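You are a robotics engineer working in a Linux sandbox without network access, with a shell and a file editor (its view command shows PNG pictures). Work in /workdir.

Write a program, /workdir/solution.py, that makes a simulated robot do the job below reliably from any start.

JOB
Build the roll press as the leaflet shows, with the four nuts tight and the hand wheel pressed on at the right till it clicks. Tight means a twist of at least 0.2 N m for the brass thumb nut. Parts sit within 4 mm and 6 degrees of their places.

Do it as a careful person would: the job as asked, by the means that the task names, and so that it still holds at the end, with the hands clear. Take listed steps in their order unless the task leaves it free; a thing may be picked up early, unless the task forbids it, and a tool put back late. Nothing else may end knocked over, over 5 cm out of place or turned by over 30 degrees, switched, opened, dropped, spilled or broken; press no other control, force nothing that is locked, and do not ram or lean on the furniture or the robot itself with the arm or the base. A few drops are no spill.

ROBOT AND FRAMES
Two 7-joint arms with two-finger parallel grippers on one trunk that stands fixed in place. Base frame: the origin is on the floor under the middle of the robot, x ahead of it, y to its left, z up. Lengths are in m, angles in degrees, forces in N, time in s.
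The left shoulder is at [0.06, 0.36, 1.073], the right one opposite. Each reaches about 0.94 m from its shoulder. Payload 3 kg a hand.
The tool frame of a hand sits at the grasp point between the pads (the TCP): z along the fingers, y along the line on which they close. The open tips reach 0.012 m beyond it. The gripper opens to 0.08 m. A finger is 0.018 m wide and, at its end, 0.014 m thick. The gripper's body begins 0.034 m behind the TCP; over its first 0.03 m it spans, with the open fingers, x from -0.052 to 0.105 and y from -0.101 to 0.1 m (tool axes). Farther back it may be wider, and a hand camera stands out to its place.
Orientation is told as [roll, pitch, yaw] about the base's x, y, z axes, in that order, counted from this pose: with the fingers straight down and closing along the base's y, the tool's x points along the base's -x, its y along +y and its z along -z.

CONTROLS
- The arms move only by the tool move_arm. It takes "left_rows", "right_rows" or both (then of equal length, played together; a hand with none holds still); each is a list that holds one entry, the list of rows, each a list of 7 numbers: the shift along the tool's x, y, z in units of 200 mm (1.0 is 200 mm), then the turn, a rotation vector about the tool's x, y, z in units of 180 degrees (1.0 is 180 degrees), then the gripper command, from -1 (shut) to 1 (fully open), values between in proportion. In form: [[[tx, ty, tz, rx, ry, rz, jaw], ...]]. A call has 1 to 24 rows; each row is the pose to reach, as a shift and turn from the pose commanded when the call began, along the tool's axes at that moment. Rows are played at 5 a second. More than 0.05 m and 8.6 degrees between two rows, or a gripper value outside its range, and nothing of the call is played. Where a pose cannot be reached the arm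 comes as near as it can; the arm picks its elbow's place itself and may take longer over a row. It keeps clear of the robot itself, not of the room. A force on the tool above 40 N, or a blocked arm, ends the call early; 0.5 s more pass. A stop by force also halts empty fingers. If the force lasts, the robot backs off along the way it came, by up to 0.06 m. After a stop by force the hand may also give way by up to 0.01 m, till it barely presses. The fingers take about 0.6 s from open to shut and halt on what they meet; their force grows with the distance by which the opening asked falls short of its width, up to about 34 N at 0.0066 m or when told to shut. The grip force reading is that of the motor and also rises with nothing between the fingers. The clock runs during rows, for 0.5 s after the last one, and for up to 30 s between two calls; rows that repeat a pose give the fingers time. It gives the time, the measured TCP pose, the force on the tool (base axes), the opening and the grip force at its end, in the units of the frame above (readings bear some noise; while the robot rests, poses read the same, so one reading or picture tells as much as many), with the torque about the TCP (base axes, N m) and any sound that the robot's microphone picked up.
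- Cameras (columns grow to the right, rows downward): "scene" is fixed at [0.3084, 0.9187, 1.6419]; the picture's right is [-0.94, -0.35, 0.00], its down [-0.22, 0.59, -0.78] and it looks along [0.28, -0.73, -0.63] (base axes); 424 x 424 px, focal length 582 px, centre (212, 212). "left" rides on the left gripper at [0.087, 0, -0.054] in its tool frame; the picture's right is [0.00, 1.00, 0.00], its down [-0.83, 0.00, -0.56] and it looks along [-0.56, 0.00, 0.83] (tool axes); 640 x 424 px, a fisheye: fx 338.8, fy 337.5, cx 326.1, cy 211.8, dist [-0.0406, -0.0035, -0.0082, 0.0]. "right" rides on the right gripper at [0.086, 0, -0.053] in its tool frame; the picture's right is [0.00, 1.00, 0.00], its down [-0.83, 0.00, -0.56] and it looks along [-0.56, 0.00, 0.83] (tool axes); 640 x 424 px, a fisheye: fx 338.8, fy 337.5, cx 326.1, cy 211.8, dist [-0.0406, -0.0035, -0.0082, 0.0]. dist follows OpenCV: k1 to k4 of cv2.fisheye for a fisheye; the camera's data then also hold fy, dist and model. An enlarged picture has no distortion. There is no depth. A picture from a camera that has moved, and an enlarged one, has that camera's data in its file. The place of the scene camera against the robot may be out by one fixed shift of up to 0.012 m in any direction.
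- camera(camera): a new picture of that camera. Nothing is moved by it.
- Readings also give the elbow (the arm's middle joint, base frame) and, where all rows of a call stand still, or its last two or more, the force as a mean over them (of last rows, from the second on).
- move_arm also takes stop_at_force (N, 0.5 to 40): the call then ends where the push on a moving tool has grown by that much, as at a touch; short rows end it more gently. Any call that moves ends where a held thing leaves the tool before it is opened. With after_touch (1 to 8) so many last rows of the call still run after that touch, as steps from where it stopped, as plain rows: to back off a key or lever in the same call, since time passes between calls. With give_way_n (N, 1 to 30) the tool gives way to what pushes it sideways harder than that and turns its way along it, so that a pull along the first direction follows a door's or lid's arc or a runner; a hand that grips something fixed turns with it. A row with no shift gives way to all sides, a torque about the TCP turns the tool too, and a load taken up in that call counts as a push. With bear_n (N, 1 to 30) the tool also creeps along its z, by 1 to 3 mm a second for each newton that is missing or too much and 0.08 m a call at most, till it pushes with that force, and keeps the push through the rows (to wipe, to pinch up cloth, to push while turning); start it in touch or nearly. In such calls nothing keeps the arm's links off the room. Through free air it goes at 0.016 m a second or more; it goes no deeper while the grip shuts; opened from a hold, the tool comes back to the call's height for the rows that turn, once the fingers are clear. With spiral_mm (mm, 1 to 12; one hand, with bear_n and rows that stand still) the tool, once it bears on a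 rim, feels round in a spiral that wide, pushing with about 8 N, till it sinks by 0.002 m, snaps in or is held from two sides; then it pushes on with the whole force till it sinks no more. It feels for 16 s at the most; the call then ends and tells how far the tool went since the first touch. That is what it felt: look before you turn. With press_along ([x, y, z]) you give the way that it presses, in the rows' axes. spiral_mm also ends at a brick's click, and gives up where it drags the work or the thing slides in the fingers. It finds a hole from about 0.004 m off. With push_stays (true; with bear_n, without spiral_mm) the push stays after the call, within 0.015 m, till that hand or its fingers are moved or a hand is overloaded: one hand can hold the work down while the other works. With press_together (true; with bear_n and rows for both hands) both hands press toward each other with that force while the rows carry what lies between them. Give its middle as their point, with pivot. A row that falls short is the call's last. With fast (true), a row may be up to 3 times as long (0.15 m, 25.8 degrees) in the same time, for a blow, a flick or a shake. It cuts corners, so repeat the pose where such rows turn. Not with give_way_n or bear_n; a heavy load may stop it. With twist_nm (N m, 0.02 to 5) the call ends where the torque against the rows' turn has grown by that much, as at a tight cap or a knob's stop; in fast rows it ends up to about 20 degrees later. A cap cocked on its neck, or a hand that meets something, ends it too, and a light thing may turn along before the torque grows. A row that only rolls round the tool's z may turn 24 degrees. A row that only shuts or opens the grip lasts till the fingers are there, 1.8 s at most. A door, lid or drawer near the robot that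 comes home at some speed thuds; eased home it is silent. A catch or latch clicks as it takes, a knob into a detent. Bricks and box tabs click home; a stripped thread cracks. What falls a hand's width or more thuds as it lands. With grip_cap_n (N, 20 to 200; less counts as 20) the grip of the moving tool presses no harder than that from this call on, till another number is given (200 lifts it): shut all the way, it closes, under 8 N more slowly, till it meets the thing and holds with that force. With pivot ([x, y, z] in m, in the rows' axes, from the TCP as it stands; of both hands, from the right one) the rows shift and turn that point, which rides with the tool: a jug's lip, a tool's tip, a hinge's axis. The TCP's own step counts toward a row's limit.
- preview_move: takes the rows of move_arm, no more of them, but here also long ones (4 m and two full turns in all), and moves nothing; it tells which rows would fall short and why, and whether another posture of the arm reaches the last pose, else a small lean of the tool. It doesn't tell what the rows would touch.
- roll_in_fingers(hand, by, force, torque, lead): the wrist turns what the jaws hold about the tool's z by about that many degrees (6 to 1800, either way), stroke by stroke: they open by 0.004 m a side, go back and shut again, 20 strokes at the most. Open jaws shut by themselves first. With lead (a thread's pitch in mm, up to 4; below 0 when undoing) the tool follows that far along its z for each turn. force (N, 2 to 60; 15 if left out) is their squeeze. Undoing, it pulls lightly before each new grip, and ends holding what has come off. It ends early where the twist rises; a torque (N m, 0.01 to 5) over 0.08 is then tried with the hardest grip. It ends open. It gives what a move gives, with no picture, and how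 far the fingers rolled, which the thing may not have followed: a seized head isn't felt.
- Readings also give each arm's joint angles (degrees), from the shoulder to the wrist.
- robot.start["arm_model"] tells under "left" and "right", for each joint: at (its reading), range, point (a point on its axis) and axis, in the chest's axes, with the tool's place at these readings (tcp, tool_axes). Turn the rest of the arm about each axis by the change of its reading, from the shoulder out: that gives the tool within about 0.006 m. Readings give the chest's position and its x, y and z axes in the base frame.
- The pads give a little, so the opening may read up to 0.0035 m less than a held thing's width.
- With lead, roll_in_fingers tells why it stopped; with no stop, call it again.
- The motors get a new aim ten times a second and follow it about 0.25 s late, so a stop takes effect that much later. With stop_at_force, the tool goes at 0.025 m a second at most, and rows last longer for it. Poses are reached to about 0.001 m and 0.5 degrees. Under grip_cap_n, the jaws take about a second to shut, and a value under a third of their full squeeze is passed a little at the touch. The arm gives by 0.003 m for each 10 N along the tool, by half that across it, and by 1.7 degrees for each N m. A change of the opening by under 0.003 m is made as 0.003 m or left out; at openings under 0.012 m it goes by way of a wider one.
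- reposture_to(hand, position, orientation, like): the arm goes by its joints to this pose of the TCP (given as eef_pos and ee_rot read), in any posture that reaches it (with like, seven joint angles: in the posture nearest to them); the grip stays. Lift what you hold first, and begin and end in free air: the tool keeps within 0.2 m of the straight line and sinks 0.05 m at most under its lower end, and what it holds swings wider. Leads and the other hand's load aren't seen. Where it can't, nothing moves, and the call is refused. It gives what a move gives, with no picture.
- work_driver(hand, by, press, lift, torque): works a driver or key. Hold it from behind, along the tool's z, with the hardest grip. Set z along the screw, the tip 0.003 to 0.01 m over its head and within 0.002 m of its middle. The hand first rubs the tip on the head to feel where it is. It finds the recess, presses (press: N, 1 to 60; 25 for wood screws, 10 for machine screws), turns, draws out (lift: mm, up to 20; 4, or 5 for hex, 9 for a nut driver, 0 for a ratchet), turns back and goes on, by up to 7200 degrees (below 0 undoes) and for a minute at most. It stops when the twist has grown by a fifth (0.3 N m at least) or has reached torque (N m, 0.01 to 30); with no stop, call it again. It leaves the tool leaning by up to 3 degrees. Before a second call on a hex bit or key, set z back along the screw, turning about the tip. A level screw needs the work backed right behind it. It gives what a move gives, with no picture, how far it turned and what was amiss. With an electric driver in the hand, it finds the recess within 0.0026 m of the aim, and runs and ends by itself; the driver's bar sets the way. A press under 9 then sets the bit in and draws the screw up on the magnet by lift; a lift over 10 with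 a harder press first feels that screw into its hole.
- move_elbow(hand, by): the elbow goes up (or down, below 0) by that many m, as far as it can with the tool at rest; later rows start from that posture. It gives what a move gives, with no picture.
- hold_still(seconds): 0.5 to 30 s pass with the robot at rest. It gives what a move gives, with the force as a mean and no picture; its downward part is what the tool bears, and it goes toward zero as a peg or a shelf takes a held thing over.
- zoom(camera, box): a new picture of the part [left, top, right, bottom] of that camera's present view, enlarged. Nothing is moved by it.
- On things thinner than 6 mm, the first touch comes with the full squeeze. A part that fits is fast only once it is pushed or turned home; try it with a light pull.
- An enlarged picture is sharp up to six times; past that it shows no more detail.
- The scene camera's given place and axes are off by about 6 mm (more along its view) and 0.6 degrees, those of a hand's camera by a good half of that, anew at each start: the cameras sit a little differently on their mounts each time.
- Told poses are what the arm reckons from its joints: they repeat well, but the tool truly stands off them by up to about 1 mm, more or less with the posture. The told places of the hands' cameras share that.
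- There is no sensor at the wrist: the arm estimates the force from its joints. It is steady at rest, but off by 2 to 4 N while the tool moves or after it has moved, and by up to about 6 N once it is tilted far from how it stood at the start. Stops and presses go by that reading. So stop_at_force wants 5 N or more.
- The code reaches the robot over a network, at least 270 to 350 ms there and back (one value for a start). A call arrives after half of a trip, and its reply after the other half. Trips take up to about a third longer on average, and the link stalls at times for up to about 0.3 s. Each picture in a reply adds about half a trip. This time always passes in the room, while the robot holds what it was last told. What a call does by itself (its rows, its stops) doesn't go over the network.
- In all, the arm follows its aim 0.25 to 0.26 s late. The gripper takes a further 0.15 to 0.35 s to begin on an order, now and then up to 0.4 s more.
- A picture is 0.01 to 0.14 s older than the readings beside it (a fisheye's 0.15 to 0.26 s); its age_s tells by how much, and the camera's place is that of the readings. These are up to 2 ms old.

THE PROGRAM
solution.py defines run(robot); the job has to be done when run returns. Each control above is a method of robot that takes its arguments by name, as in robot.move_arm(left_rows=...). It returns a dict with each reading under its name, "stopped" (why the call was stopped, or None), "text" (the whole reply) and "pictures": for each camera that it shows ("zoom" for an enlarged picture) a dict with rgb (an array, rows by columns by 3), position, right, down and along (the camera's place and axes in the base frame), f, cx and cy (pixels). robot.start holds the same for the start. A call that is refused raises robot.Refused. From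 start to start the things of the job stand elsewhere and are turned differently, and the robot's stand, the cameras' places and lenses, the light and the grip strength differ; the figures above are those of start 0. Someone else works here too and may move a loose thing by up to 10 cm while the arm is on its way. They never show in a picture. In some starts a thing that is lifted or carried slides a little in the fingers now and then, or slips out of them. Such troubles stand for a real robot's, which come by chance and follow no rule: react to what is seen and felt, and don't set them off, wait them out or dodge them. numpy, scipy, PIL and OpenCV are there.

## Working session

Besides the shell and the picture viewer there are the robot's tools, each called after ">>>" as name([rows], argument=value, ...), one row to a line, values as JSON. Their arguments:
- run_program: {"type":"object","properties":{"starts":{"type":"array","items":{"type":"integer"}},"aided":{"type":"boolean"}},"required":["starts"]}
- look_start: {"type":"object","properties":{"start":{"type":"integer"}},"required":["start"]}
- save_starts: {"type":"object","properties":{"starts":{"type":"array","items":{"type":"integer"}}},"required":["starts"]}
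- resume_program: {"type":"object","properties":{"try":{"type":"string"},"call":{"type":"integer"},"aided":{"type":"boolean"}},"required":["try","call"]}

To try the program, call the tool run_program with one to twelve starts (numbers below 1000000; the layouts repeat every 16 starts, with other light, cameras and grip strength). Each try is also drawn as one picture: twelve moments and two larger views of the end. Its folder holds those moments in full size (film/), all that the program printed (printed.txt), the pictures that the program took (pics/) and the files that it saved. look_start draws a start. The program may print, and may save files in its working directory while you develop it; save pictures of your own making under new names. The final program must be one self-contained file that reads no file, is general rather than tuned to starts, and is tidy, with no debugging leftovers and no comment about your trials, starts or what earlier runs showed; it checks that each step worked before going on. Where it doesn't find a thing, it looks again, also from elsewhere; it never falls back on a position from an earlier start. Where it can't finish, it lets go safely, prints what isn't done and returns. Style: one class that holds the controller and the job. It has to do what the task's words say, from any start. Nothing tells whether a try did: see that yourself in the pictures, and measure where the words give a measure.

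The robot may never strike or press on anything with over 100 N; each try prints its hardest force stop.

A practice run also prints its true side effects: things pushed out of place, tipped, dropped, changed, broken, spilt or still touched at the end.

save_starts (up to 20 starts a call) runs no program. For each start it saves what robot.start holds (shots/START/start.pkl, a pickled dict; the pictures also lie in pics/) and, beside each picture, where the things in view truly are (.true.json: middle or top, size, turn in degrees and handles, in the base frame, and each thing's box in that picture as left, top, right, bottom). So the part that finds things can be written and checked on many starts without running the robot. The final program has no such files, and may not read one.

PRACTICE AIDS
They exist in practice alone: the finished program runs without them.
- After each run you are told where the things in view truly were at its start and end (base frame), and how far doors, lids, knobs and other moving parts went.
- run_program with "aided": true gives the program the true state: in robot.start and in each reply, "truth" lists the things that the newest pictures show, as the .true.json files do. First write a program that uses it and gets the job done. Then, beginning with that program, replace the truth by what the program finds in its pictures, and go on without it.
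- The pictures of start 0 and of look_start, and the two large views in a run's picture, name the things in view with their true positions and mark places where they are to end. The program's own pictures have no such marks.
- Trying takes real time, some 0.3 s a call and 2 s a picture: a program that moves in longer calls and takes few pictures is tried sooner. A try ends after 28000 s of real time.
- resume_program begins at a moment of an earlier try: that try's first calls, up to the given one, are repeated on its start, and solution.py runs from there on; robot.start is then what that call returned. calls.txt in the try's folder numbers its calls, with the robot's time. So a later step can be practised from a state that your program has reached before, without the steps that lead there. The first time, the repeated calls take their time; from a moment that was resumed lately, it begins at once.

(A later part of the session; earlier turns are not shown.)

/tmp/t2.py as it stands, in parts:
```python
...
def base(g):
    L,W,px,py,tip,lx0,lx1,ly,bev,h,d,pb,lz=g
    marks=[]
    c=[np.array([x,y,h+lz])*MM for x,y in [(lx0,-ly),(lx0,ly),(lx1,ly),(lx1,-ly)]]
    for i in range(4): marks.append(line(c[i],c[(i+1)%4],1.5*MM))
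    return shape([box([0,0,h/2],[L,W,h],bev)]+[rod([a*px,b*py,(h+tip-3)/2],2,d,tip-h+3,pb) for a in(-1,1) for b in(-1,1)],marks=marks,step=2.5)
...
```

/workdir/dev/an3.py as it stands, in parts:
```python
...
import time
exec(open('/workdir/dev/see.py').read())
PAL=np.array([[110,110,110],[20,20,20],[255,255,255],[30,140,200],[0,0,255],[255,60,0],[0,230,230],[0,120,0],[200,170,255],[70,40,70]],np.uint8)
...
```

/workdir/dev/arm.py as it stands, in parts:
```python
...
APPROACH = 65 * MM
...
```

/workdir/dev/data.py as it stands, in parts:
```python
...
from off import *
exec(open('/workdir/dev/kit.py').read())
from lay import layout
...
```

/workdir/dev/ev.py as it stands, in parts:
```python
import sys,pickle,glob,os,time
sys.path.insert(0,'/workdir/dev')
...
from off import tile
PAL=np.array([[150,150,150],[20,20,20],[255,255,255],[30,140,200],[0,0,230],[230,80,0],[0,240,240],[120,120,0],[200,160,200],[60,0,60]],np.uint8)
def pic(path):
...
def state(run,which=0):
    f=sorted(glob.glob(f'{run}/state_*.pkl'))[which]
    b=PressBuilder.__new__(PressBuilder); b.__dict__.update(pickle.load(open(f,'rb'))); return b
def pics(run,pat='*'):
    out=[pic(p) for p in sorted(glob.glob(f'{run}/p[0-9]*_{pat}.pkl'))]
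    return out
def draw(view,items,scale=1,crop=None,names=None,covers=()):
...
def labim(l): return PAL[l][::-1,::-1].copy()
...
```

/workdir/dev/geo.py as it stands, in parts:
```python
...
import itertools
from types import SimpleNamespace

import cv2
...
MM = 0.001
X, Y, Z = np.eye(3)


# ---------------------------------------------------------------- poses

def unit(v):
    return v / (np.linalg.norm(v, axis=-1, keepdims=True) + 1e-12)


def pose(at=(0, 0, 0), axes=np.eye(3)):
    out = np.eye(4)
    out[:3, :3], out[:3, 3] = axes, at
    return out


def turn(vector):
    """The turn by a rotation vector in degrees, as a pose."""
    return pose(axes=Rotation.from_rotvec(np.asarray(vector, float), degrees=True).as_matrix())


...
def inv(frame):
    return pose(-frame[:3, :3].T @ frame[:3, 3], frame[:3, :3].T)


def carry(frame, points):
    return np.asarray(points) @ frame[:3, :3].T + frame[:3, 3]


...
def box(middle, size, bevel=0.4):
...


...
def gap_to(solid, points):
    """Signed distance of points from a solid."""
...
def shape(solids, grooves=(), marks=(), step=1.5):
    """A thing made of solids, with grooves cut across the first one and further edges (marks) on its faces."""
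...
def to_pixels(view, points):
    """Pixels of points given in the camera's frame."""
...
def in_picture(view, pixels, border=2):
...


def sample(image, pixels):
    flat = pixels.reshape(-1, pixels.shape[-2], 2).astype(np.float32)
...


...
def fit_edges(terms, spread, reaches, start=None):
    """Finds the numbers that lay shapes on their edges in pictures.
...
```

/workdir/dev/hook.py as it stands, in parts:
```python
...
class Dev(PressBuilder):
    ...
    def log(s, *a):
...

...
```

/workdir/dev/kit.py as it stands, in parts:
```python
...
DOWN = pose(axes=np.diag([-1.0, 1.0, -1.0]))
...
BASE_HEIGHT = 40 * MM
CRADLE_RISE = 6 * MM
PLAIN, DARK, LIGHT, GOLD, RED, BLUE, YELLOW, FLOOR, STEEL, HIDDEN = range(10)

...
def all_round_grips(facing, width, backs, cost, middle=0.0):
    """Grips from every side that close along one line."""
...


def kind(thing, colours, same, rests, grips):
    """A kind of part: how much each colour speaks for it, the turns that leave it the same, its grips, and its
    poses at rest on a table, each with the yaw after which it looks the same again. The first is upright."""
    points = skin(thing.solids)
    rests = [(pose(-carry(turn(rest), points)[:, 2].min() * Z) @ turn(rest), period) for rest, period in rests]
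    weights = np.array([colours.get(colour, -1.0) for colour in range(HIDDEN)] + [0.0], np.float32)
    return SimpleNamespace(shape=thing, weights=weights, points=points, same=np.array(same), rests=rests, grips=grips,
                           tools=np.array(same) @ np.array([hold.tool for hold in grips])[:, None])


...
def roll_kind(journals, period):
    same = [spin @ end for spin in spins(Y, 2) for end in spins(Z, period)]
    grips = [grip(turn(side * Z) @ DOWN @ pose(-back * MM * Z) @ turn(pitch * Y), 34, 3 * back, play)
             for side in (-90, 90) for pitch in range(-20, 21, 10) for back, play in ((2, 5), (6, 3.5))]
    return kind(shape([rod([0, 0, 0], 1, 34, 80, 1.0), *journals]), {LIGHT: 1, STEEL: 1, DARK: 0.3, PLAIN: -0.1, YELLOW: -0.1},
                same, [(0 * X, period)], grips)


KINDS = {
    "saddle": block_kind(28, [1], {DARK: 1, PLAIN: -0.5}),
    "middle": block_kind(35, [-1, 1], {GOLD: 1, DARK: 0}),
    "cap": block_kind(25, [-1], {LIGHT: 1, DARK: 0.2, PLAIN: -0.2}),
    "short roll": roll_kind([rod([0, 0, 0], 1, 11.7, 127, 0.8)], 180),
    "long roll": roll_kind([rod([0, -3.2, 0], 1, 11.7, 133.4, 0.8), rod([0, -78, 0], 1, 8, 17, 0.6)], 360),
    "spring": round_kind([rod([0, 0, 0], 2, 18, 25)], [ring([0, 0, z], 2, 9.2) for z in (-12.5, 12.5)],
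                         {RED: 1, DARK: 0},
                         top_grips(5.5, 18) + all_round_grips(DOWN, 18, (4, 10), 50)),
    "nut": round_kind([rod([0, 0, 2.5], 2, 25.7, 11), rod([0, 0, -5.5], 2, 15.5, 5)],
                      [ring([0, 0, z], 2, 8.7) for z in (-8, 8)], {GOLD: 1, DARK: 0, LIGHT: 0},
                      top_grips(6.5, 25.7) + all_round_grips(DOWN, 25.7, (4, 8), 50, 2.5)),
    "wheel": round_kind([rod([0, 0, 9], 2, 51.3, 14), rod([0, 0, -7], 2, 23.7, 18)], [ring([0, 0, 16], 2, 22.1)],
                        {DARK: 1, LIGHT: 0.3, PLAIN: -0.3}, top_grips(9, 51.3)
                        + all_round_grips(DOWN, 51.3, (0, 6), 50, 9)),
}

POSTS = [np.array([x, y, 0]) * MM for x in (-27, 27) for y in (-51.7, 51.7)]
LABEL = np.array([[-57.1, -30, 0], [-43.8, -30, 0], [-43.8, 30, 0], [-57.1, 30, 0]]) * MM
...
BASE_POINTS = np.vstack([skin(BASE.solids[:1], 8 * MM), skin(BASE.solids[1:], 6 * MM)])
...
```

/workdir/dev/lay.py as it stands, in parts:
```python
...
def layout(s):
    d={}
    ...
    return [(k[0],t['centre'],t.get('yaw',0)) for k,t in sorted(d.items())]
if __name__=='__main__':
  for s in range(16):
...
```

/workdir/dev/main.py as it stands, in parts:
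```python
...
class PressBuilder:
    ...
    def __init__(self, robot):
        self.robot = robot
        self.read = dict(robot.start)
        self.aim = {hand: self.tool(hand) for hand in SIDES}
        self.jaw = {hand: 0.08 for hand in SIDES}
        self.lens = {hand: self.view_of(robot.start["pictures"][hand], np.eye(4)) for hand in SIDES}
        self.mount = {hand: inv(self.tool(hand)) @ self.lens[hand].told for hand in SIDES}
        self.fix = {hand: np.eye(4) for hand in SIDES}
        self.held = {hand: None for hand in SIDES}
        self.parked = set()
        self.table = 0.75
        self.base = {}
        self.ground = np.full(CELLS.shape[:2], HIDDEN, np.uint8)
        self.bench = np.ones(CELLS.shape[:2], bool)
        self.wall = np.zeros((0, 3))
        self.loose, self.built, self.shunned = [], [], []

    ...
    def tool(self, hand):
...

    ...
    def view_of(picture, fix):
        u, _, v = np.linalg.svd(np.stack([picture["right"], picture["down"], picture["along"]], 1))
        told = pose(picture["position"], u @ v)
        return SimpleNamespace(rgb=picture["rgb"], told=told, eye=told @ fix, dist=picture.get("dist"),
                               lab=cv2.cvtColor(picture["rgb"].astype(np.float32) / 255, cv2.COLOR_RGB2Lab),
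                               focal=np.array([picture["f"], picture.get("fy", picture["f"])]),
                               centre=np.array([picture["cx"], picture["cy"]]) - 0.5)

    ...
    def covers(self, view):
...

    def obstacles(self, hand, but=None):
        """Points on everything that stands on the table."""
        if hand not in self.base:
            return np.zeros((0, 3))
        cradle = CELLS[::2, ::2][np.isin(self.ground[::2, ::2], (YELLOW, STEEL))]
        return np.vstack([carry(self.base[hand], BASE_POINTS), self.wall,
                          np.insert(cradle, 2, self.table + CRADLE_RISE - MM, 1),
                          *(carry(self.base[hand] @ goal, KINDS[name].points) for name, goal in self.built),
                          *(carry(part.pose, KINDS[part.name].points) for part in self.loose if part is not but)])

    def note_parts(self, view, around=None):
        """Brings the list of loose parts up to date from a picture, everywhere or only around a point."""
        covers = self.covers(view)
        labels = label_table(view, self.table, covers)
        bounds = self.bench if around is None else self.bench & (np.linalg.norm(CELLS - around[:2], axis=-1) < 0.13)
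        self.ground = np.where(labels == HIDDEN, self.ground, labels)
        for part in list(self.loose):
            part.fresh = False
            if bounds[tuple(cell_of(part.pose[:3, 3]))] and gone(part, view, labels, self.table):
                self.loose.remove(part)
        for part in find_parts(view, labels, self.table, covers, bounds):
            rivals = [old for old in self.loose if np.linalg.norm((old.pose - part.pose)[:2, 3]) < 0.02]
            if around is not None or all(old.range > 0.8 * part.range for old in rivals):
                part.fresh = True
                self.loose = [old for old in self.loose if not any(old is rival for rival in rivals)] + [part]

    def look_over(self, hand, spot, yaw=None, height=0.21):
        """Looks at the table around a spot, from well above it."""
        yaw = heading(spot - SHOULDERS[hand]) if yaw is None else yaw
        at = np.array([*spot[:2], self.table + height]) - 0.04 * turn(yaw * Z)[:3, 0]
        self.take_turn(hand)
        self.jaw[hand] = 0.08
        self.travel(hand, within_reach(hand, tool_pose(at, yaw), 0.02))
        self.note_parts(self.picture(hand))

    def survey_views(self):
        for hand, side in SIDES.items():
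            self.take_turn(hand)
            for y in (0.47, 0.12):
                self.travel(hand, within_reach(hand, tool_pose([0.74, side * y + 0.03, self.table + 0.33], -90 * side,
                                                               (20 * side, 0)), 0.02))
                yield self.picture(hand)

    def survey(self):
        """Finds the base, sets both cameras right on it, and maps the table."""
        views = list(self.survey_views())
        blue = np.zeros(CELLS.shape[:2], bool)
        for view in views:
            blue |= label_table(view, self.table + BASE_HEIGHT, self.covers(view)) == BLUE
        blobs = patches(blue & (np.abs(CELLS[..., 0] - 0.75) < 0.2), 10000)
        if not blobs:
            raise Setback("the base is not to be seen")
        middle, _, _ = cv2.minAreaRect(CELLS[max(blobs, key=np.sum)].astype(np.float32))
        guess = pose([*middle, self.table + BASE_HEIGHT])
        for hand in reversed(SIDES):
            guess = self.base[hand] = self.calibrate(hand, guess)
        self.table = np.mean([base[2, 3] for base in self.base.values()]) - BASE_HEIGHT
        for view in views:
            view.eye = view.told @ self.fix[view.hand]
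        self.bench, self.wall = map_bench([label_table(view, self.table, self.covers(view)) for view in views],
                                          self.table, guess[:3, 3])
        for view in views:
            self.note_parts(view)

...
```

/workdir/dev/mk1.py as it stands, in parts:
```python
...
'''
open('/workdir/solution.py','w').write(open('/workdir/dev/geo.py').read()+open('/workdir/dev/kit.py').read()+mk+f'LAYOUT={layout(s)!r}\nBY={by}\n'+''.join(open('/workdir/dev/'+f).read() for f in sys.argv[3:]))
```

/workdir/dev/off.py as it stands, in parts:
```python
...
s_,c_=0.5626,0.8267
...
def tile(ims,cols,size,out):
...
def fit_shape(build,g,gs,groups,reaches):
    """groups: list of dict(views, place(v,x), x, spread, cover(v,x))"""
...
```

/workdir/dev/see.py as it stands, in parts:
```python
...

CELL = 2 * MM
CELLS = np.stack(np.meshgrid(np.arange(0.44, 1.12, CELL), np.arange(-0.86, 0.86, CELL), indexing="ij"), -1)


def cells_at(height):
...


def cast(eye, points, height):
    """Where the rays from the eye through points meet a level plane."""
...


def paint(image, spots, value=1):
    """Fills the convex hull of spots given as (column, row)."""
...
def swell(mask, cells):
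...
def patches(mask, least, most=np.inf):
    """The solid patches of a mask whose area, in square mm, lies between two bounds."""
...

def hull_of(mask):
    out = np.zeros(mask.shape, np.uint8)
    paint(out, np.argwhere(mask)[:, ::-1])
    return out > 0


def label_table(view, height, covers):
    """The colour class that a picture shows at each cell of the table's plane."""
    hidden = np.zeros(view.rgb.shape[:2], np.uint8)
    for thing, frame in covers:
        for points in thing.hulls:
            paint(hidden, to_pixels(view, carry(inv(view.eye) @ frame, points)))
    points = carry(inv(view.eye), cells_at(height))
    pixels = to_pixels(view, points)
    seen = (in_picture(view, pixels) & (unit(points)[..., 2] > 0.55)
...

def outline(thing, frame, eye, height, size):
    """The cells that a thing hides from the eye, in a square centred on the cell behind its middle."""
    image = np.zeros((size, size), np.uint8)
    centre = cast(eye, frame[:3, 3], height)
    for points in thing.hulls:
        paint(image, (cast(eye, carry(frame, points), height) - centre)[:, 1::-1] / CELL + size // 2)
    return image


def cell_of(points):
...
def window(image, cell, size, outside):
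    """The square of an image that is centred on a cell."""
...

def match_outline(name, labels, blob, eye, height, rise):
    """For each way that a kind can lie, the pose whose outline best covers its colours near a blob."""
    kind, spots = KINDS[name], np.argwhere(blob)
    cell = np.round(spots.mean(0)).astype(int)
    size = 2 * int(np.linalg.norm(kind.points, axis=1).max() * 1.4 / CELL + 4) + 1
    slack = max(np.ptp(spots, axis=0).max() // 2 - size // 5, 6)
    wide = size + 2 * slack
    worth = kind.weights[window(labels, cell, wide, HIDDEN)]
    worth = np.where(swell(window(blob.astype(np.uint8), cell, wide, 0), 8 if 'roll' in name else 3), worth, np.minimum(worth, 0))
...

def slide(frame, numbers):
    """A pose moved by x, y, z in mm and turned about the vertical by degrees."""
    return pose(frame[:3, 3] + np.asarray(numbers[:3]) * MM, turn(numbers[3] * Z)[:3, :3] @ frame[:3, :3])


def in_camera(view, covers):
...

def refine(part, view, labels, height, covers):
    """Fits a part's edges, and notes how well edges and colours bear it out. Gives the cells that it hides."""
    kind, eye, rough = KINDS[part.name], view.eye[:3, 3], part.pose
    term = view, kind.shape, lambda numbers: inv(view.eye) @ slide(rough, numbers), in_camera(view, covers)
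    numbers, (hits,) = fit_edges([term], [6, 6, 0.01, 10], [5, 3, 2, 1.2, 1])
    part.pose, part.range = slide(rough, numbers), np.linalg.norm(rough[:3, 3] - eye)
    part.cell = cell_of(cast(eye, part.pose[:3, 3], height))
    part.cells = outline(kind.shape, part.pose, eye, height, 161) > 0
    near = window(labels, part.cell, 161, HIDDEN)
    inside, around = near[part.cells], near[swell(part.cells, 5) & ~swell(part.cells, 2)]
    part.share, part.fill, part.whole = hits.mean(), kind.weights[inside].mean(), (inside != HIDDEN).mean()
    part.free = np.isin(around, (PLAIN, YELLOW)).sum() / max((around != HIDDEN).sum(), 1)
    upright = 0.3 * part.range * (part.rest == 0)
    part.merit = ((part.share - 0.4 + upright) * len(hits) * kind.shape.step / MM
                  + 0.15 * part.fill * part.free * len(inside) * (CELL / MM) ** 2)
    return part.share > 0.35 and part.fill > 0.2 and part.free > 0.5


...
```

View /workdir/v/a.png

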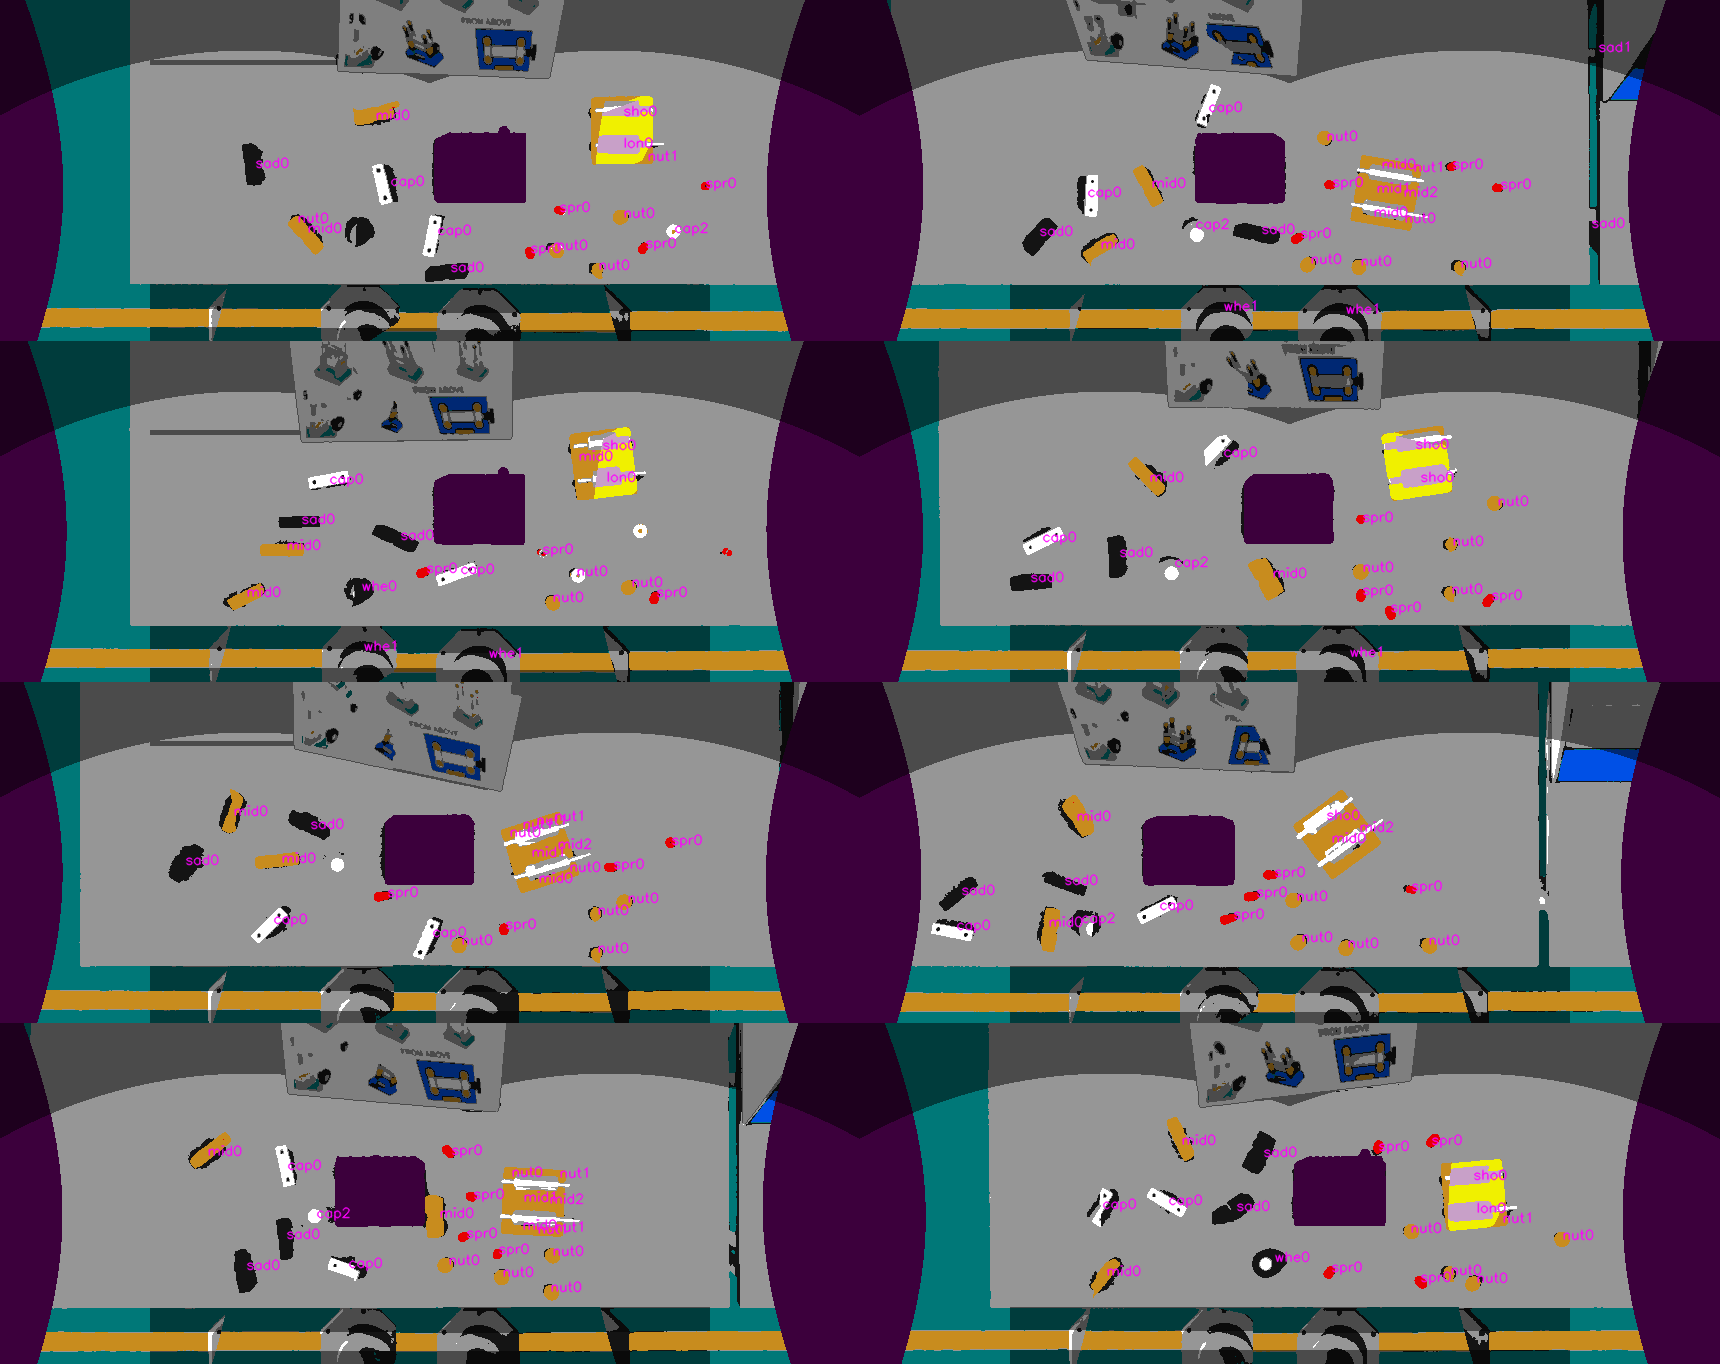

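```bash
cd /workdir; cat > /tmp/a.py <<'E'
exec(open('/workdir/dev/ev.py').read())
from lay import layout
def tone(v,pts):
    px=to_pixels(v,carry(inv(v.eye),pts)); ok=in_picture(v,px,30)&(px[:,1]<290)
    if ok.mean()<0.9: return None
    l=np.log(sample(v.rgb.astype(np.float32),px[ok][None])[0]+4); return np.stack([l.mean(1),l[:,0]-l[:,1],l[:,1]-l[:,2]],1)
g=np.stack(np.meshgrid(np.linspace(-1,1,9),np.linspace(-1,1,9),[0]),-1).reshape(-1,3)
for s in (0,1,2,3,5,7,8,11):
  run=f'runs/007_start{s}'; b=state(run); L=layout(s); by=b.base['left'][1,3]
  for v in pics(run,'survey_views'):
    v.eye=v.told@b.fix[v.hand]
    t=tone(v,g*[0.1,0.05,0]+[0.75,v.eye[1,3],0.74]); t0=np.median(t,0); out=f'{s}{v.hand[0]} tab{t0}'
    c=np.mean([c for k,c,y in L if k in('short','long')],0); t=tone(v,g*[0.008,0.02,0]+[c[0],c[1],0.746])
    if t is not None: out+=f' crad{np.median(t,0)-t0}'
    for k,c,y in L:
        if k=='middle':
            t=tone(v,g*0.003+c+0.0175*Z+0.014*turn((y+90)*Z)[:3,0])
            if t is not None: out+=f' mid{np.median(t,0)-t0}'
    t=tone(v,g*[0.0,0.1,0]+[1.03,by,0.79])
    if t is not None: out+=f' leaf{np.percentile(t,60,axis=0)-t0}'
    print(out.replace('0.','.'))
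E
python3 /tmp/a.py
```

```text
0l tab[ 4.014 -.031  .111]
0l tab[4.057 .002 .127] mid[.679 .363 .721] mid[.074 .359 .737]
0r tab[ 4.703 -.002  .102] crad[-.181  .329  1.064]
0r tab[ 4.488 -.031  .066] leaf[.721 .123 .032]
1l tab[4.377 .067 .147] mid[.862 .08  .508]
1l tab[4.542 .086 .144] mid[.694 .084 .477]
1r tab[ 4.792 -.046  .096]
1r tab[ 4.694 -.033  .1  ] crad[.097 .262 .64 ]
2l tab[ 4.102 -.097  .068] mid[.51  .391 .742]
2l tab[ 4.186 -.049  .085] mid[.59  .331 .711]
2r tab[ 4.885 -.089  .066] crad[-.165  .314  1.046]
2r tab[ 4.954 -.099  .041] leaf[.588 .099 .003]
3l tab[ 3.898 -.037  .13 ]
3l tab[ 3.915 -.003  .148] mid[.759 .361 .729] mid[.252 .353 .73 ]
3r tab[4.519 .072 .198]
3r tab[4.404 .071 .203] crad[.032 .334 1.047]
5l tab[ 3.885 -.078  .079] mid[.1   .39  .802]
5l tab[ 3.715 -.038  .103] mid[.396 .37  .758]
5r tab[ 4.382 -.001  .122]
5r tab[4.287 .012 .124] crad[-.012  .322  .802]
7l tab[ 4.239 -.003  .151] mid[.751 .345 .712] mid[.112 .355 .716]
7l tab[ 4.129 -.078 -.042] leaf[.815 .197 .211]
7r tab[4.596 .012 .156]
7r tab[4.593 .022 .157] crad[-.15   .324  .877]
8l tab[ 3.98  -.024  .097] mid[.063 .394 .795]
8l tab[3.812 .015 .091]
8r tab[4.485 .044 .153]
8r tab[4.341 .064 .17 ] crad[.06  .315 .825] mid[.312 .322 .697]
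11l tab[ 3.948 -.09   .077]
11l tab[ 3.947 -.056  .088] mid[.154 .36  .749]
11r tab[4.357 .004 .117] crad[-.205  .341  .955]
11r tab[ 4.375 -.012  .075] leaf[.478 .126 .054]
```

```bash
cd /workdir; cat > /tmp/a.py <<'E'
exec(open('/workdir/dev/ev.py').read())
from lay import layout
import off
groups=[]
for s in (0,2,3,11,1,5,7,8):
  run=f'runs/007_start{s}'; b=state(run); L=layout(s)
  sh=[(np.array(c),y) for k,c,y in L if k=='short'][0]; lo=[np.array(c) for k,c,y in L if k=='long'][0]
  R=turn((sh[1]+180)*Z); d=R[:3,:3].T@(lo-sh[0]); 
  fr=pose(sh[0]*[1,1,0]+0.74*Z)@R@pose([d[0]/2,0,0])
  lg=pose(lo)@R@pose([0,0.0115,0])
  V=[v for v in pics(run,'survey_views')+pics(run,'run')[:2] if v.hand=='right']
  for v in V: v.eye=v.told@b.fix['right']
  V=[v for v in V if in_picture(v,to_pixels(v,carry(inv(v.eye),fr[:3,3])),80) and np.linalg.norm(v.eye[:3,3]-fr[:3,3])<0.45]
  print(s,d*1000,len(V))
  groups.append(dict(views=V,place=lambda i,v,x,fr=fr: inv(v.eye)@slide(fr,x),x=np.zeros(4),spread=[3,3,0.01,2],cover=lambda v,x,a=pose(sh[0])@R,c=lg:in_camera(v,[(KINDS['short roll'].shape,a),(KINDS['long roll'].shape,c)])))
g=off.fit_shape(lambda g: shape([box([0,0,g[2]/2],g,0.5)],step=2.5),[130,120,6],[10,10,2],groups,[8,6,4,3,2,1.5,1,1])
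for G in groups: print(G['x'])
E
python3 /tmp/a.py
```

```text
0 [-66.199 -10.846   0.   ] 2
2 [-65.838 -11.059   0.   ] 1
3 [-65.509 -10.886   0.   ] 2
11 [-66.234 -11.27    0.   ] 3
1 [-65.982 -11.634   0.   ] 1
5 [-66.001 -12.202   0.   ] 0
7 [-65.428 -11.795   0.   ] 1
8 [-66.489 -11.496   0.   ] 1Traceback (most recent call last):
  File "/tmp/a.py", line 16, in <module>
    g=off.fit_shape(lambda g: shape([box([0,0,g[2]/2],g,0.5)],step=2.5),[130,120,6],[10,10,2],groups,[8,6,4,3,2,1.5,1,1])
  File "/workdir/dev/off.py", line 53, in fit_shape
    J,Jg,r,w=map(np.concatenate,(J,Jg,r,w)); w=w/4
    ^^^^^^^^
ValueError: need at least one array to concatenate
```

```bash
cd /workdir; sed -i 's/  groups.append(dict/  if V: groups.append(dict/; s/^  print(s,d.*//' /tmp/a.py; python3 /tmp/a.py
```

```text
g [130.17 120.49   4.17] share 0.88 sd [0.13 0.15 0.17]
[-0.674 -0.233  0.    -0.504]
[-1.463  0.799 -0.    -0.288]
[-0.374  2.081  0.001 -0.322]
[-0.16  -0.066  0.001  0.275]
[-1.411  0.023 -0.     0.138]
[-0.487  0.631  0.     0.311]
[ 0.034 -0.013 -0.     0.005]
```

```bash
cd /workdir; python3 - <<'E'
p='dev/see.py'; s=open(p).read()
a=s.index('def label_table'); b=s.index('def outline')
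s=s[:a]+'''def label_table(view, height, covers, bench):
    """The colour class that a picture shows at each cell of the table's plane."""
    hidden = np.zeros(view.rgb.shape[:2], np.uint8)
    for thing, frame in covers:
        for points in thing.hulls:
            paint(hidden, to_pixels(view, carry(inv(view.eye) @ frame, points)))
    points = carry(inv(view.eye), cells_at(height))
    pixels = to_pixels(view, points)
    seen = (in_picture(view, pixels) & (unit(points)[..., 2] > 0.55)
            & (np.linalg.norm(CELLS - view.eye[:2, 3], axis=-1) < 1.8 * (view.eye[2, 3] - height))
            & (sample(swell(hidden, 3).astype(np.uint8), pixels) == 0))
    rgb = sample(cv2.GaussianBlur(view.rgb.astype(np.float32), (0, 0), 0.7), pixels)
    log = np.log(rgb + 4)
    tone = np.dstack([log.mean(2), log[..., 0] - log[..., 1], log[..., 1] - log[..., 2]])
    grey = seen & bench & (np.abs(tone[..., 1]) < 0.17) & (np.abs(tone[..., 2] - 0.12) < 0.2)
    if grey.sum() < 100:
        return np.full(seen.shape, HIDDEN, np.uint8)
    typical = table = np.median(tone[grey], 0)
    likely = seen * np.exp(-((tone[..., 1] - typical[1]) / 0.065) ** 2)
    coarse = np.s_[::5, ::5]
    for slack in (0.35, 0.2, 0.15):
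        misfit = ((tone - table)[coarse] / [slack, 0.1, 0.1]) ** 2
        weight = (likely[coarse] * np.exp(-misfit.sum(2)))[..., None]
        smooth = cv2.GaussianBlur(np.dstack([weight * tone[coarse], weight]), (0, 0), 2.5)
        table = cv2.resize((smooth[..., :3] + 0.01 * typical) / (smooth[..., 3:] + 0.01), seen.shape[::-1])
    bright, red, warm = np.moveaxis(tone - table, -1, 0)
    tests = {HIDDEN: ~seen, RED: (red > 0.3) & (warm < 0.6 * red), BLUE: warm < -0.45, FLOOR: red < -0.22,
             GOLD: (warm > 0.22) & (red > -0.05), GLARE: rgb[..., 0] > 245, DARK: bright < -0.25, LIGHT: bright > 0.22}
    return np.select(list(tests.values()), list(tests), PLAIN).astype(np.uint8)


'''+s[b:]
a=s.index('def match_outline'); b=s.index('def slide')
s=s[:a]+'''def hides(thing, frame, eye, height):
    """The cells that a thing hides from the eye."""
    image = np.zeros(CELLS.shape[:2], np.uint8)
    for points in thing.hulls:
        paint(image, (cast(eye, carry(frame, points), height)[:, :2] - CELLS[0, 0])[:, ::-1] / CELL)
    return image > 0


def lying(name, rest, frame):
    """A part on the table: its kind, which of that kind's ways to rest it takes, and its pose."""
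    return Record(name=name, rest=rest, pose=frame, fresh=False)


def match_outline(name, labels, blob, eye, height):
    """For each way that a kind can lie, the pose whose outline best covers its colours near a blob."""
    kind, spots = KINDS[name], np.argwhere(blob)
    cell = np.round((spots.min(0) + spots.max(0)) / 2).astype(int)
    size = 2 * int(np.linalg.norm(kind.points, axis=1).max() * 1.4 / CELL + 4) + 1
    slack = max(np.ptp(spots, axis=0).max() // 2 - size // 5, 6)
    wide = size + 2 * slack
    worth = kind.weights[window(labels, cell, wide, HIDDEN)]
    worth = np.where(swell(window(blob.astype(np.uint8), cell, wide, 0), 3), worth, np.minimum(worth, 0))

    def behind(shift, rest):
        spot = np.array([*(CELLS[tuple(cell)] + shift * CELL), height])
        return pose(cast(eye, spot, height + rest[2, 3]) - rest[:3, 3])

    def trial(rest, yaw):
        image = outline(kind.shape, behind(0, rest) @ turn(yaw * Z) @ rest, eye, height, size)
        gains = cv2.matchTemplate(worth, image.astype(np.float32), cv2.TM_CCORR)
        return gains.max() * (CELL / MM) ** 2, yaw, *np.unravel_index(gains.argmax(), gains.shape)

    found = []
    for number, (rest, period) in enumerate(kind.rests):
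        best = max(trial(rest, yaw) for yaw in range(0, min(period, 180), 18))
        if period > 1:
            best = max(best, trial(rest, best[1] - 6), trial(rest, best[1] + 6))
        gain, yaw, *shift = best
        found += [(gain, lying(name, number, behind(np.array(shift) - slack, rest) @ turn((yaw + half) * Z) @ rest))
                  for half in range(0, period, 180)]
    return found


def guesses_at(blob, labels, eye, height):
    """Parts that a blob may show: those whose outlines fit it best, and round ones under its bright spots."""
    colours = np.bincount(labels[blob], minlength=HIDDEN + 1) * (CELL / MM) ** 2
    ranked = sorted((entry for name, kind in KINDS.items() if kind.grips and colours @ (kind.weights > 0.5) > 100
                     for entry in match_outline(name, labels, blob, eye, height)),
                    key=lambda entry: -entry[0] * (1.5 if entry[1].rest == 0 else 1))
    guesses = [guess for gain, guess in ranked[:7] if gain > 0.5 * ranked[0][0]]
    for spot in patches(blob & np.isin(labels, (LIGHT, GLARE, RED)), 120, 1000):
        middle = np.array([*CELLS[spot].mean(0), height])
        for name in ("spring", "nut", "wheel"):
            half = KINDS[name].rests[0][0][2, 3]
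            guesses.append(lying(name, 0, pose(cast(eye, middle, height + 2 * half) - half * Z)))
    return guesses


'''+s[b:]
a=s.index('def refine')
s=s[:a]+'''def refine(guess, view, labels, height, covers):
    """A part with its edges fitted to a picture, and with how well edges and colours bear it out."""
    kind, eye = KINDS[guess.name], view.eye[:3, 3]
    term = view, kind.shape, lambda numbers: inv(view.eye) @ slide(guess.pose, numbers), in_camera(view, covers)
    numbers, (hits,) = fit_edges([term], [6, 6, 0.01, 10], [5, 3, 2, 1.2, 1])
    part = lying(guess.name, guess.rest, slide(guess.pose, numbers))
    part.cells, part.range = hides(kind.shape, part.pose, eye, height), np.linalg.norm(part.pose[:3, 3] - eye)
    inside = np.append(labels[part.cells], HIDDEN)
    around = np.append(labels[swell(part.cells, 5) & ~swell(part.cells, 2)], HIDDEN)
    part.whole = (np.concatenate([inside, around]) != HIDDEN).mean()
    part.free = np.isin(around, (PLAIN, YELLOW, HIDDEN)).mean()
    part.share, part.fill = hits.mean(), kind.weights[inside].mean()
    part.proof = part.share + 0.3 * part.fill + 0.4 * (part.free - 1) - 0.15 * (part.rest > 0)
    part.merit = (part.proof - 0.4) * len(hits)
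    return part


def find_parts(view, labels, height, covers, bounds, hints):
    """The loose parts that a picture shows among the cells of a mask. Hints are parts as they may well lie."""
    found, taken = [], np.zeros(labels.shape, bool)
    trials = [refine(hint, view, labels, height, covers) for hint in hints]
    sure = [part for part in trials if part.proof > 0.9]
    fresh = bounds
    for _ in range(3):
        settled = np.any([taken] + [swell(part.cells, 3) for part in sure], 0)
        for blob in patches(~np.isin(labels, (PLAIN, YELLOW, BLUE, FLOOR, HIDDEN)) & ~settled, 150, 20000):
            if bounds[blob].mean() > 0.5 and fresh[blob].any():
                trials += [refine(guess, view, labels, height, covers)
                           for guess in guesses_at(blob, labels, view.eye[:3, 3], height)]
        before = taken
        for part in sorted(trials, key=lambda part: -part.merit):
            if part.proof > PROOF and part.whole > 0.5 and taken[part.cells].mean() < 0.4:
                found.append(part)
                taken = taken | swell(part.cells, 3)
        labels, fresh = np.where(taken, PLAIN, labels), swell(taken & ~before, 2)
    return [part for part in found if part.whole > 0.85]


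def find_cradle(view, labels, height, covers, bench):
    """The pose of the rolls' cradle, if a picture shows all of it."""
    for blob in patches(swell((labels == GOLD) & bench, 8), 12000):
        _, guess = match_outline("cradle", labels, blob, view.eye[:3, 3], height)[0]
        trials = [refine(lying("cradle", 0, guess.pose @ turn(yaw * Z)), view, labels, height, covers)
                  for yaw in (0, 90)]
        best = max(trials, key=lambda trial: trial.share)
        if best.share > 0.45 and best.fill > 0.45 and best.whole > 0.9:
            return best.pose
    return None


def rolls_on(cradle):
    """The ways in which rolls may lie in the cradle."""
    return [lying(name, 0, cradle @ pose(slot) @ turn(yaw * Z)) for slot in SLOTS
            for name, yaw in (("short roll", 0), ("long roll", 0), ("long roll", 180))]


def overlap(one, other):
    points = carry(inv(one.pose) @ other.pose, KINDS[other.name].points)
    solids = KINDS[one.name].shape.solids
    return min(gap_to(solid, points).min() for solid in solids) < -MM or np.linalg.norm(points.mean(0)) < 0.012


def map_bench(labelled, height, base):
    """The cells on which parts may lie, and points on the leaflet that leans back behind the base."""
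    seen = np.sum([labels != HIDDEN for labels in labelled], 0)
    other = np.sum([~np.isin(labels, (PLAIN, HIDDEN)) for labels in labelled], 0)
    x, y = CELLS[:, 0, 0], CELLS[0, :, 1]
    off = other.sum(1) > 0.6 * seen.sum(1)
    front = x[off & (x < base[0] - 0.1)].max(initial=x[0])
    rows = (x > front) & (x < front + 0.38)
    off = other[rows].sum(0) > 0.75 * seen[rows].sum(0)
    sides = y[off & (y < base[1] - 0.2)].max(initial=y[0]), y[off & (y > base[1] + 0.2)].min(initial=y[-1])
    bench = (x > front)[:, None] & (y > sides[0]) & (y < sides[1])
    behind = bench & np.any([labels == LIGHT for labels in labelled], 0) & (CELLS[..., 0] > base[0] + 0.1)
    wall = [np.zeros((0, 3))]
    for sheet in patches(behind, 9000):
        sheet = np.maximum.accumulate(sheet, 0)
        bench &= ~sheet
        foot = np.array([[*CELLS[sheet[:, n].argmax(), n], height] for n in np.flatnonzero(sheet.any(0))[::6]])
        wall += [foot + [0.2 * up, 0, up] for up in np.arange(0, 0.3, 0.015)]
    return bench & (np.hypot(CELLS[..., 0], np.abs(CELLS[..., 1]) - 0.36) < 1.04), np.vstack(wall)
'''
a=s.index('def hull_of'); b=s.index('def label_table'); s=s[:a]+s[b:]
s=s.replace('CELL = 2 * MM\n','CELL = 2 * MM\nPROOF = 0.52\n')
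s=s.replace("np.arange(-0.86, 0.86, CELL)","np.arange(-0.9, 0.9, CELL)")
open(p,'w').write(s)

p='dev/kit.py'; s=open(p).read()
s=s.replace("CRADLE_RISE = 6 * MM\n","SLOTS = np.array([[-33, 0, 21], [33, 0, 21]]) * MM\n")
s=s.replace("PLAIN, DARK, LIGHT, GOLD, RED, BLUE, YELLOW, FLOOR, STEEL, HIDDEN = range(10)","PLAIN, DARK, LIGHT, GOLD, RED, BLUE, YELLOW, FLOOR, GLARE, HIDDEN = range(10)")
s=s.replace("{LIGHT: 1, STEEL: 1, DARK: 0.3, PLAIN: -0.1, YELLOW: -0.1}","{LIGHT: 1, GLARE: 1, DARK: 0.6, PLAIN: 0.1, YELLOW: 0.1}")
s=s.replace("{GOLD: 1, DARK: 0}","{GOLD: 1, GLARE: 0.7, DARK: 0}").replace("{LIGHT: 1, DARK: 0.2, PLAIN: -0.2}","{LIGHT: 1, GLARE: 1, DARK: 0.2, PLAIN: -0.2}")
s=s.replace("{RED: 1, DARK: 0}","{RED: 1, GLARE: 0.4, LIGHT: 0, DARK: 0}").replace("{GOLD: 1, DARK: 0, LIGHT: 0}","{GOLD: 1, GLARE: 0.9, LIGHT: 0, DARK: 0}")
s=s.replace("{DARK: 1, LIGHT: 0.3, PLAIN: -0.3}","{DARK: 1, GLARE: 0.5, LIGHT: 0.5, PLAIN: 0}")
s=s.replace("""all_round_grips(DOWN, 51.3, (0, 6), 50, 9)),
""","""all_round_grips(DOWN, 51.3, (0, 6), 50, 9)),
    "cradle": kind(shape([box([0, 0, 0], [130, 120, 4])], step=2.5), {GOLD: 1, GLARE: 0.3, LIGHT: 0.3, DARK: 0, PLAIN: -0.2},
                   [np.eye(4)], [(0 * X, 90)], []),
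""")
s=s.replace("tools=np.array(same) @ np.array([hold.tool for hold in grips])[:, None])","tools=np.array([np.array(same) @ hold.tool for hold in grips]))")
s=s.replace("SimpleNamespace","Record")
open(p,'w').write(s)

p='dev/geo.py'; s=open(p).read()
s=s.replace("from types import SimpleNamespace\n","").replace("SimpleNamespace","Record")
s=s.replace('''X, Y, Z = np.eye(3)
''','''X, Y, Z = np.eye(3)


class Record:
    """A few named values."""

    def __init__(self, **values):
        self.__dict__.update(values)
''')
open(p,'w').write(s)
for f in ('arm','main','hook'):
    p=f'dev/{f}.py'; s=open(p).read().replace("SimpleNamespace","Record"); open(p,'w').write(s)
p='dev/off.py'; s=open(p).read(); open(p,'w').write("from types import SimpleNamespace\n"+s)
p='dev/ev.py'; s=open(p).read(); s=s.replace("import sys,pickle","from types import SimpleNamespace\nimport sys,pickle").replace("[200,160,200]","[255,200,255]"); open(p,'w').write(s)

p='dev/main.py'; s=open(p).read()
a=s.index('    def obstacles'); b=s.index('    def look_over')
s=s[:a]+'''    def obstacles(self, hand, but=None):
        """Points on everything that stands on the table."""
        if hand not in self.base:
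            return np.zeros((0, 3))
        things = [(name, self.base[hand] @ goal) for name, goal in self.built]
        things += [(part.name, part.pose) for part in self.loose if part is not but]
        things += [("cradle", self.cradle)] * (self.cradle is not None)
        return np.vstack([carry(self.base[hand], BASE_POINTS), self.wall,
                          *(carry(frame, KINDS[name].points) for name, frame in things)])

    def labels_of(self, view):
        """What a picture shows of the table, with the cradle marked."""
        labels = label_table(view, self.table, self.covers(view), self.bench)
        cradle = find_cradle(view, labels, self.table, self.covers(view), self.bench)
        if cradle is not None:
            self.cradle = cradle
        if self.cradle is not None:
            plate = swell(hides(KINDS["cradle"].shape, self.cradle, view.eye[:3, 3], self.table), 3)
            labels[plate & (labels == GOLD)] = YELLOW
        return labels

    def note_parts(self, view, around=None):
        """Brings the list of loose parts up to date from a picture, everywhere or only around a point."""
        labels = self.labels_of(view)
        self.ground = np.where(labels == HIDDEN, self.ground, labels)
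        bounds = self.bench & (labels != HIDDEN)
        if around is not None:
            bounds &= np.linalg.norm(CELLS - around[:2], axis=-1) < 0.13
        cells = {part: hides(KINDS[part.name].shape, part.pose, view.eye[:3, 3], self.table)
                 for part in self.loose + (rolls_on(self.cradle) if self.cradle is not None else [])}
        hints = [part for part in cells if bounds[cells[part]].sum() > 0.5 * cells[part].sum()]
        found = find_parts(view, labels, self.table, self.covers(view), bounds, hints)
        for old in list(self.loose):
            old.fresh = False
            rivals = [part for part in found if overlap(part, old)]
            closer = around is not None or np.linalg.norm((view.eye - old.pose)[:3, 3]) < 1.15 * old.range
            bare = np.isin(labels[cells[old]], (PLAIN, YELLOW)).sum() > 0.85 * cells[old].sum()
            if rivals and not closer and old.proof > max(part.proof for part in rivals) - 0.15:
                found = [part for part in found if part not in rivals]
            elif rivals or (bare and closer):
                self.loose.remove(old)
        for part in found:
            part.fresh, part.cells = True, None
        self.loose += found

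'''+s[b:]
s=s.replace("""            blue |= label_table(view, self.table + BASE_HEIGHT, self.covers(view)) == BLUE""","""            blue |= label_table(view, self.table + BASE_HEIGHT, self.covers(view), self.bench) == BLUE""")
s=s.replace("""        self.bench, self.wall = map_bench([label_table(view, self.table, self.covers(view)) for view in views],
                                          self.table, guess[:3, 3])
        for view in views:
""","""        self.map_table(views)

    def map_table(self, views):
        labelled = [label_table(view, self.table, self.covers(view), self.bench) for view in views]
        self.bench, self.wall = map_bench(labelled, self.table, self.base["left"][:3, 3])
        for view in views:
            self.labels_of(view)
        for view in views:
""")
s=s.replace("""        self.bench = np.ones(CELLS.shape[:2], bool)
""","""        self.bench = np.abs(CELLS[..., 0] - 0.75) < 0.2
        self.cradle = None
""")
open(p,'w').write(s)
E
cat > dev/ev1.py <<'E'
exec(open('/workdir/dev/ev.py').read())
from lay import layout
from multiprocessing import Pool
NM={'short':'short roll','long':'long roll'}
def one(run):
  s=int(run.split('start')[1])%16; b=state(run); t=time.time()
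  b.bench=np.abs(CELLS[...,0]-0.75)<0.2; b.cradle=None; b.loose=[]; b.ground=np.full(CELLS.shape[:2],HIDDEN,np.uint8)
  V=pics(run,'survey_views')
  for v in V: v.eye=v.told@b.fix[v.hand]
  b.map_table(V); L=[(NM.get(k,k),np.array(c),y) for k,c,y in layout(s) if 'wheel' not in k]
  def judge(p):
      if p.name=='wheel': return 'W'
      c=p.pose@pose([0,-0.0115*(p.name=='long roll'),0]); 
      d=min([np.linalg.norm(c[:2,3]-t[:2]) for k,t,y in L if k==p.name]); return d*1000
  def txt(p): return f'{p.name[:4]}/{p.rest}({p.pose[0,3]*1000:.0f},{p.pose[1,3]*1000:.0f}) p{p.proof:.2f} s{p.share:.2f} f{p.fill:.2f} r{p.free:.2f}'
  out=f'{run[5:]} {time.time()-t:.0f}s n{len(b.loose)} crad {b.cradle is not None}'
  good=[p for p in b.loose if p.rest==0 and p.name!='wheel' and judge(p)<6]
  out+=f' maxerr {max(map(judge,good)):.1f} minproof {txt(min(good,key=lambda p:p.proof))} wheel {[round(float(p.proof),2) for p in b.loose if p.name=="wheel"]}'
  out+=''.join('\n   FALSE '+txt(p) for p in b.loose if p not in good and not(p.name=='wheel' and p.rest==0))
  out+=''.join(f'\n   MISS {k} {c}' for k,c,y in L if not any(p.name==k and np.linalg.norm(p.pose[:2,3]-c[:2])<0.018 for p in good))
  g=labim(b.ground); g[~b.bench[::-1,::-1]]//=2
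  for p in b.loose:
      c=cell_of(p.pose[:3,3]); cv2.putText(g,f'{p.name[:3]}{p.rest}',(int(g.shape[1]-c[1]),int(g.shape[0]-c[0])),0,0.45,(255,0,255),1,cv2.LINE_AA)
  if 'h' in sys.argv[1]:
    for k,v in enumerate(pics(run,'run')):
      at=(v.tool@pose(APPROACH*Z))[:3,3]; b.note_parts(v,at)
      near=[p for p in b.loose if np.linalg.norm(p.pose[:2,3]-at[:2])<0.13]
      out+=''.join(f'\n   h{k} {"fresh" if p.fresh else "old"} '+txt(p)+f' e{judge(p) if p.name=="wheel" else round(judge(p),1)}' for p in near if (np.linalg.norm(p.pose[:2,3]-at[:2])<0.03 and (p.proof<0.75 or not p.fresh)) or p.rest or (p.name!='wheel' and judge(p)>3))
  return out,g
if __name__=='__main__':
  cv2.setNumThreads(1)
  R=Pool(2).map(one,sys.argv[2:])
  for o,g in R: print(o.replace('0.','.'))
  tile([g for o,g in R],2,900,'/workdir/v/a.png')
E
OMP_NUM_THREADS=1 python3 dev/ev1.py h runs/007_*
```

```text
007_start0 5s n17 crad True maxerr 2.1 minproof shor/0(892,-386) p.80 s.69 f.36 r1.00 wheel [.76]
   FALSE shor/0(828,-384) p.87 s.77 f.36 r.98
   MISS long roll [ .826 -.396  .763]
   h0 old shor/0(828,-384) p.87 s.77 f.36 r.98 e63.9
   h1 fresh long/0(826,-386) p.71 s.62 f.34 r.98 e1.9
007_start1 5s n17 crad True maxerr 2.2 minproof shor/0(768,-198) p.81 s.70 f.39 r1.00 wheel [.81]
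   FALSE cap/0(708,-190) p.82 s.77 f.28 r.94
   MISS long roll [ .702 -.199  .763]
007_start11 4s n17 crad True maxerr 3.2 minproof shor/0(810,-367) p.74 s.57 f.56 r1.00 wheel [1.18]
   FALSE shor/0(751,382) p.53 s.36 f.58 r1.00
   FALSE shor/0(744,-373) p.90 s.75 f.60 r.95
   MISS cap [.753 .374 .752]
   MISS long roll [ .745 -.383  .763]
007_start2 5s n17 crad True maxerr 1.9 minproof shor/0(906,-345) p.83 s.73 f.36 r.99 wheel [.95]
   FALSE shor/0(843,-344) p.72 s.62 f.36 r.98
   MISS long roll [ .844 -.364  .763]
   h0 old shor/0(843,-344) p.72 s.62 f.36 r.98 e65.0
007_start3 5s n17 crad True maxerr 2.5 minproof shor/0(910,-251) p.83 s.70 f.44 r.99 wheel [.72]
   h0 fresh shor/0(910,-248) p.72 s.55 f.57 r.99 e4.5
   h1 fresh shor/0(911,-248) p.73 s.59 f.49 r.99 e4.5
   h2 fresh sadd/0(578,543) p.61 s.46 f.89 r.73 e68.8
007_start5 6s n17 crad True maxerr 2.8 minproof shor/0(811,-210) p.77 s.60 f.54 r1.00 wheel [.57]
   FALSE cap/0(754,-231) p.92 s.81 f.47 r.93
   MISS long roll [ .752 -.242  .763]
   h0 fresh sadd/0(757,489) p.72 s.57 f.92 r.69 e1.2
007_start7 4s n17 crad True maxerr 1.9 minproof long/0(790,-114) p.82 s.63 f.62 r1.00 wheel [.79]
   h4 fresh spri/0(666,32) p1.01 s.78 f.81 r.96 e44.3
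007_start8 5s n17 crad True maxerr 2.3 minproof long/0(730,-207) p.77 s.63 f.46 r1.00 wheel [.8]
   h1 old midd/0(859,446) p1.06 s.93 f.94 r.61 e2.3
   h2 old spri/0(859,-42) p1.24 s.94 f.99 r1.00 e1.1
```

```bash
cd /workdir; cat > /tmp/a.py <<'E'
exec(open('/workdir/dev/ev.py').read())
from lay import layout
ims=[]
for s in (0,1,2,11,5):
  run=f'runs/007_start{s}'; b=state(run); b.cradle=None
  for v in pics(run,'survey_views')[2:]+pics(run,'run')[:2]:
    if v.hand!='right': continue
    v.eye=v.told@b.fix['right']; l=b.labels_of(v)
    if b.cradle is None: continue
    R=[refine(g,v,l,b.table,b.covers(v)) for g in rolls_on(b.cradle)]
    if min(r.whole for r in R)<0.8: continue
    print(s,f'{R[0].range:.2f}',' | '.join(f'{r.share:.2f} {r.share*r.merit/(r.proof-0.4):.0f}/{r.merit/(r.proof-0.4):.0f} a{KINDS[r.name].weights[l[r.cells]].sum():.0f} {(inv(g.pose)@r.pose)[1,3]*1000:.0f}' for r,g in zip(R,rolls_on(b.cradle))).replace('0.','.'))
    if v.why!='run':
      lo=[np.array(c) for k,c,y in layout(s) if k=='long'][0]; 
      r=min([r for r in R if r.name=='long roll'],key=lambda r:np.linalg.norm(carry(r.pose,[0,-0.0115,0])-lo))
      ims.append(draw(v,[(KINDS[r.name].shape,r.pose)],4,crop=60))
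tile(ims,5,380,'/workdir/v/a.png')
E
python3 /tmp/a.py
```

```text
Traceback (most recent call last):
  File "/tmp/a.py", line 8, in <module>
    v.eye=v.told@b.fix['right']; l=b.labels_of(v)
                                   ~~~~~~~~~~~^^^
  File "sol", line 981, in labels_of
  File "sol", line 455, in label_table
ValueError: operands could not be broadcast together with shapes (341,900) (341,860) 
```

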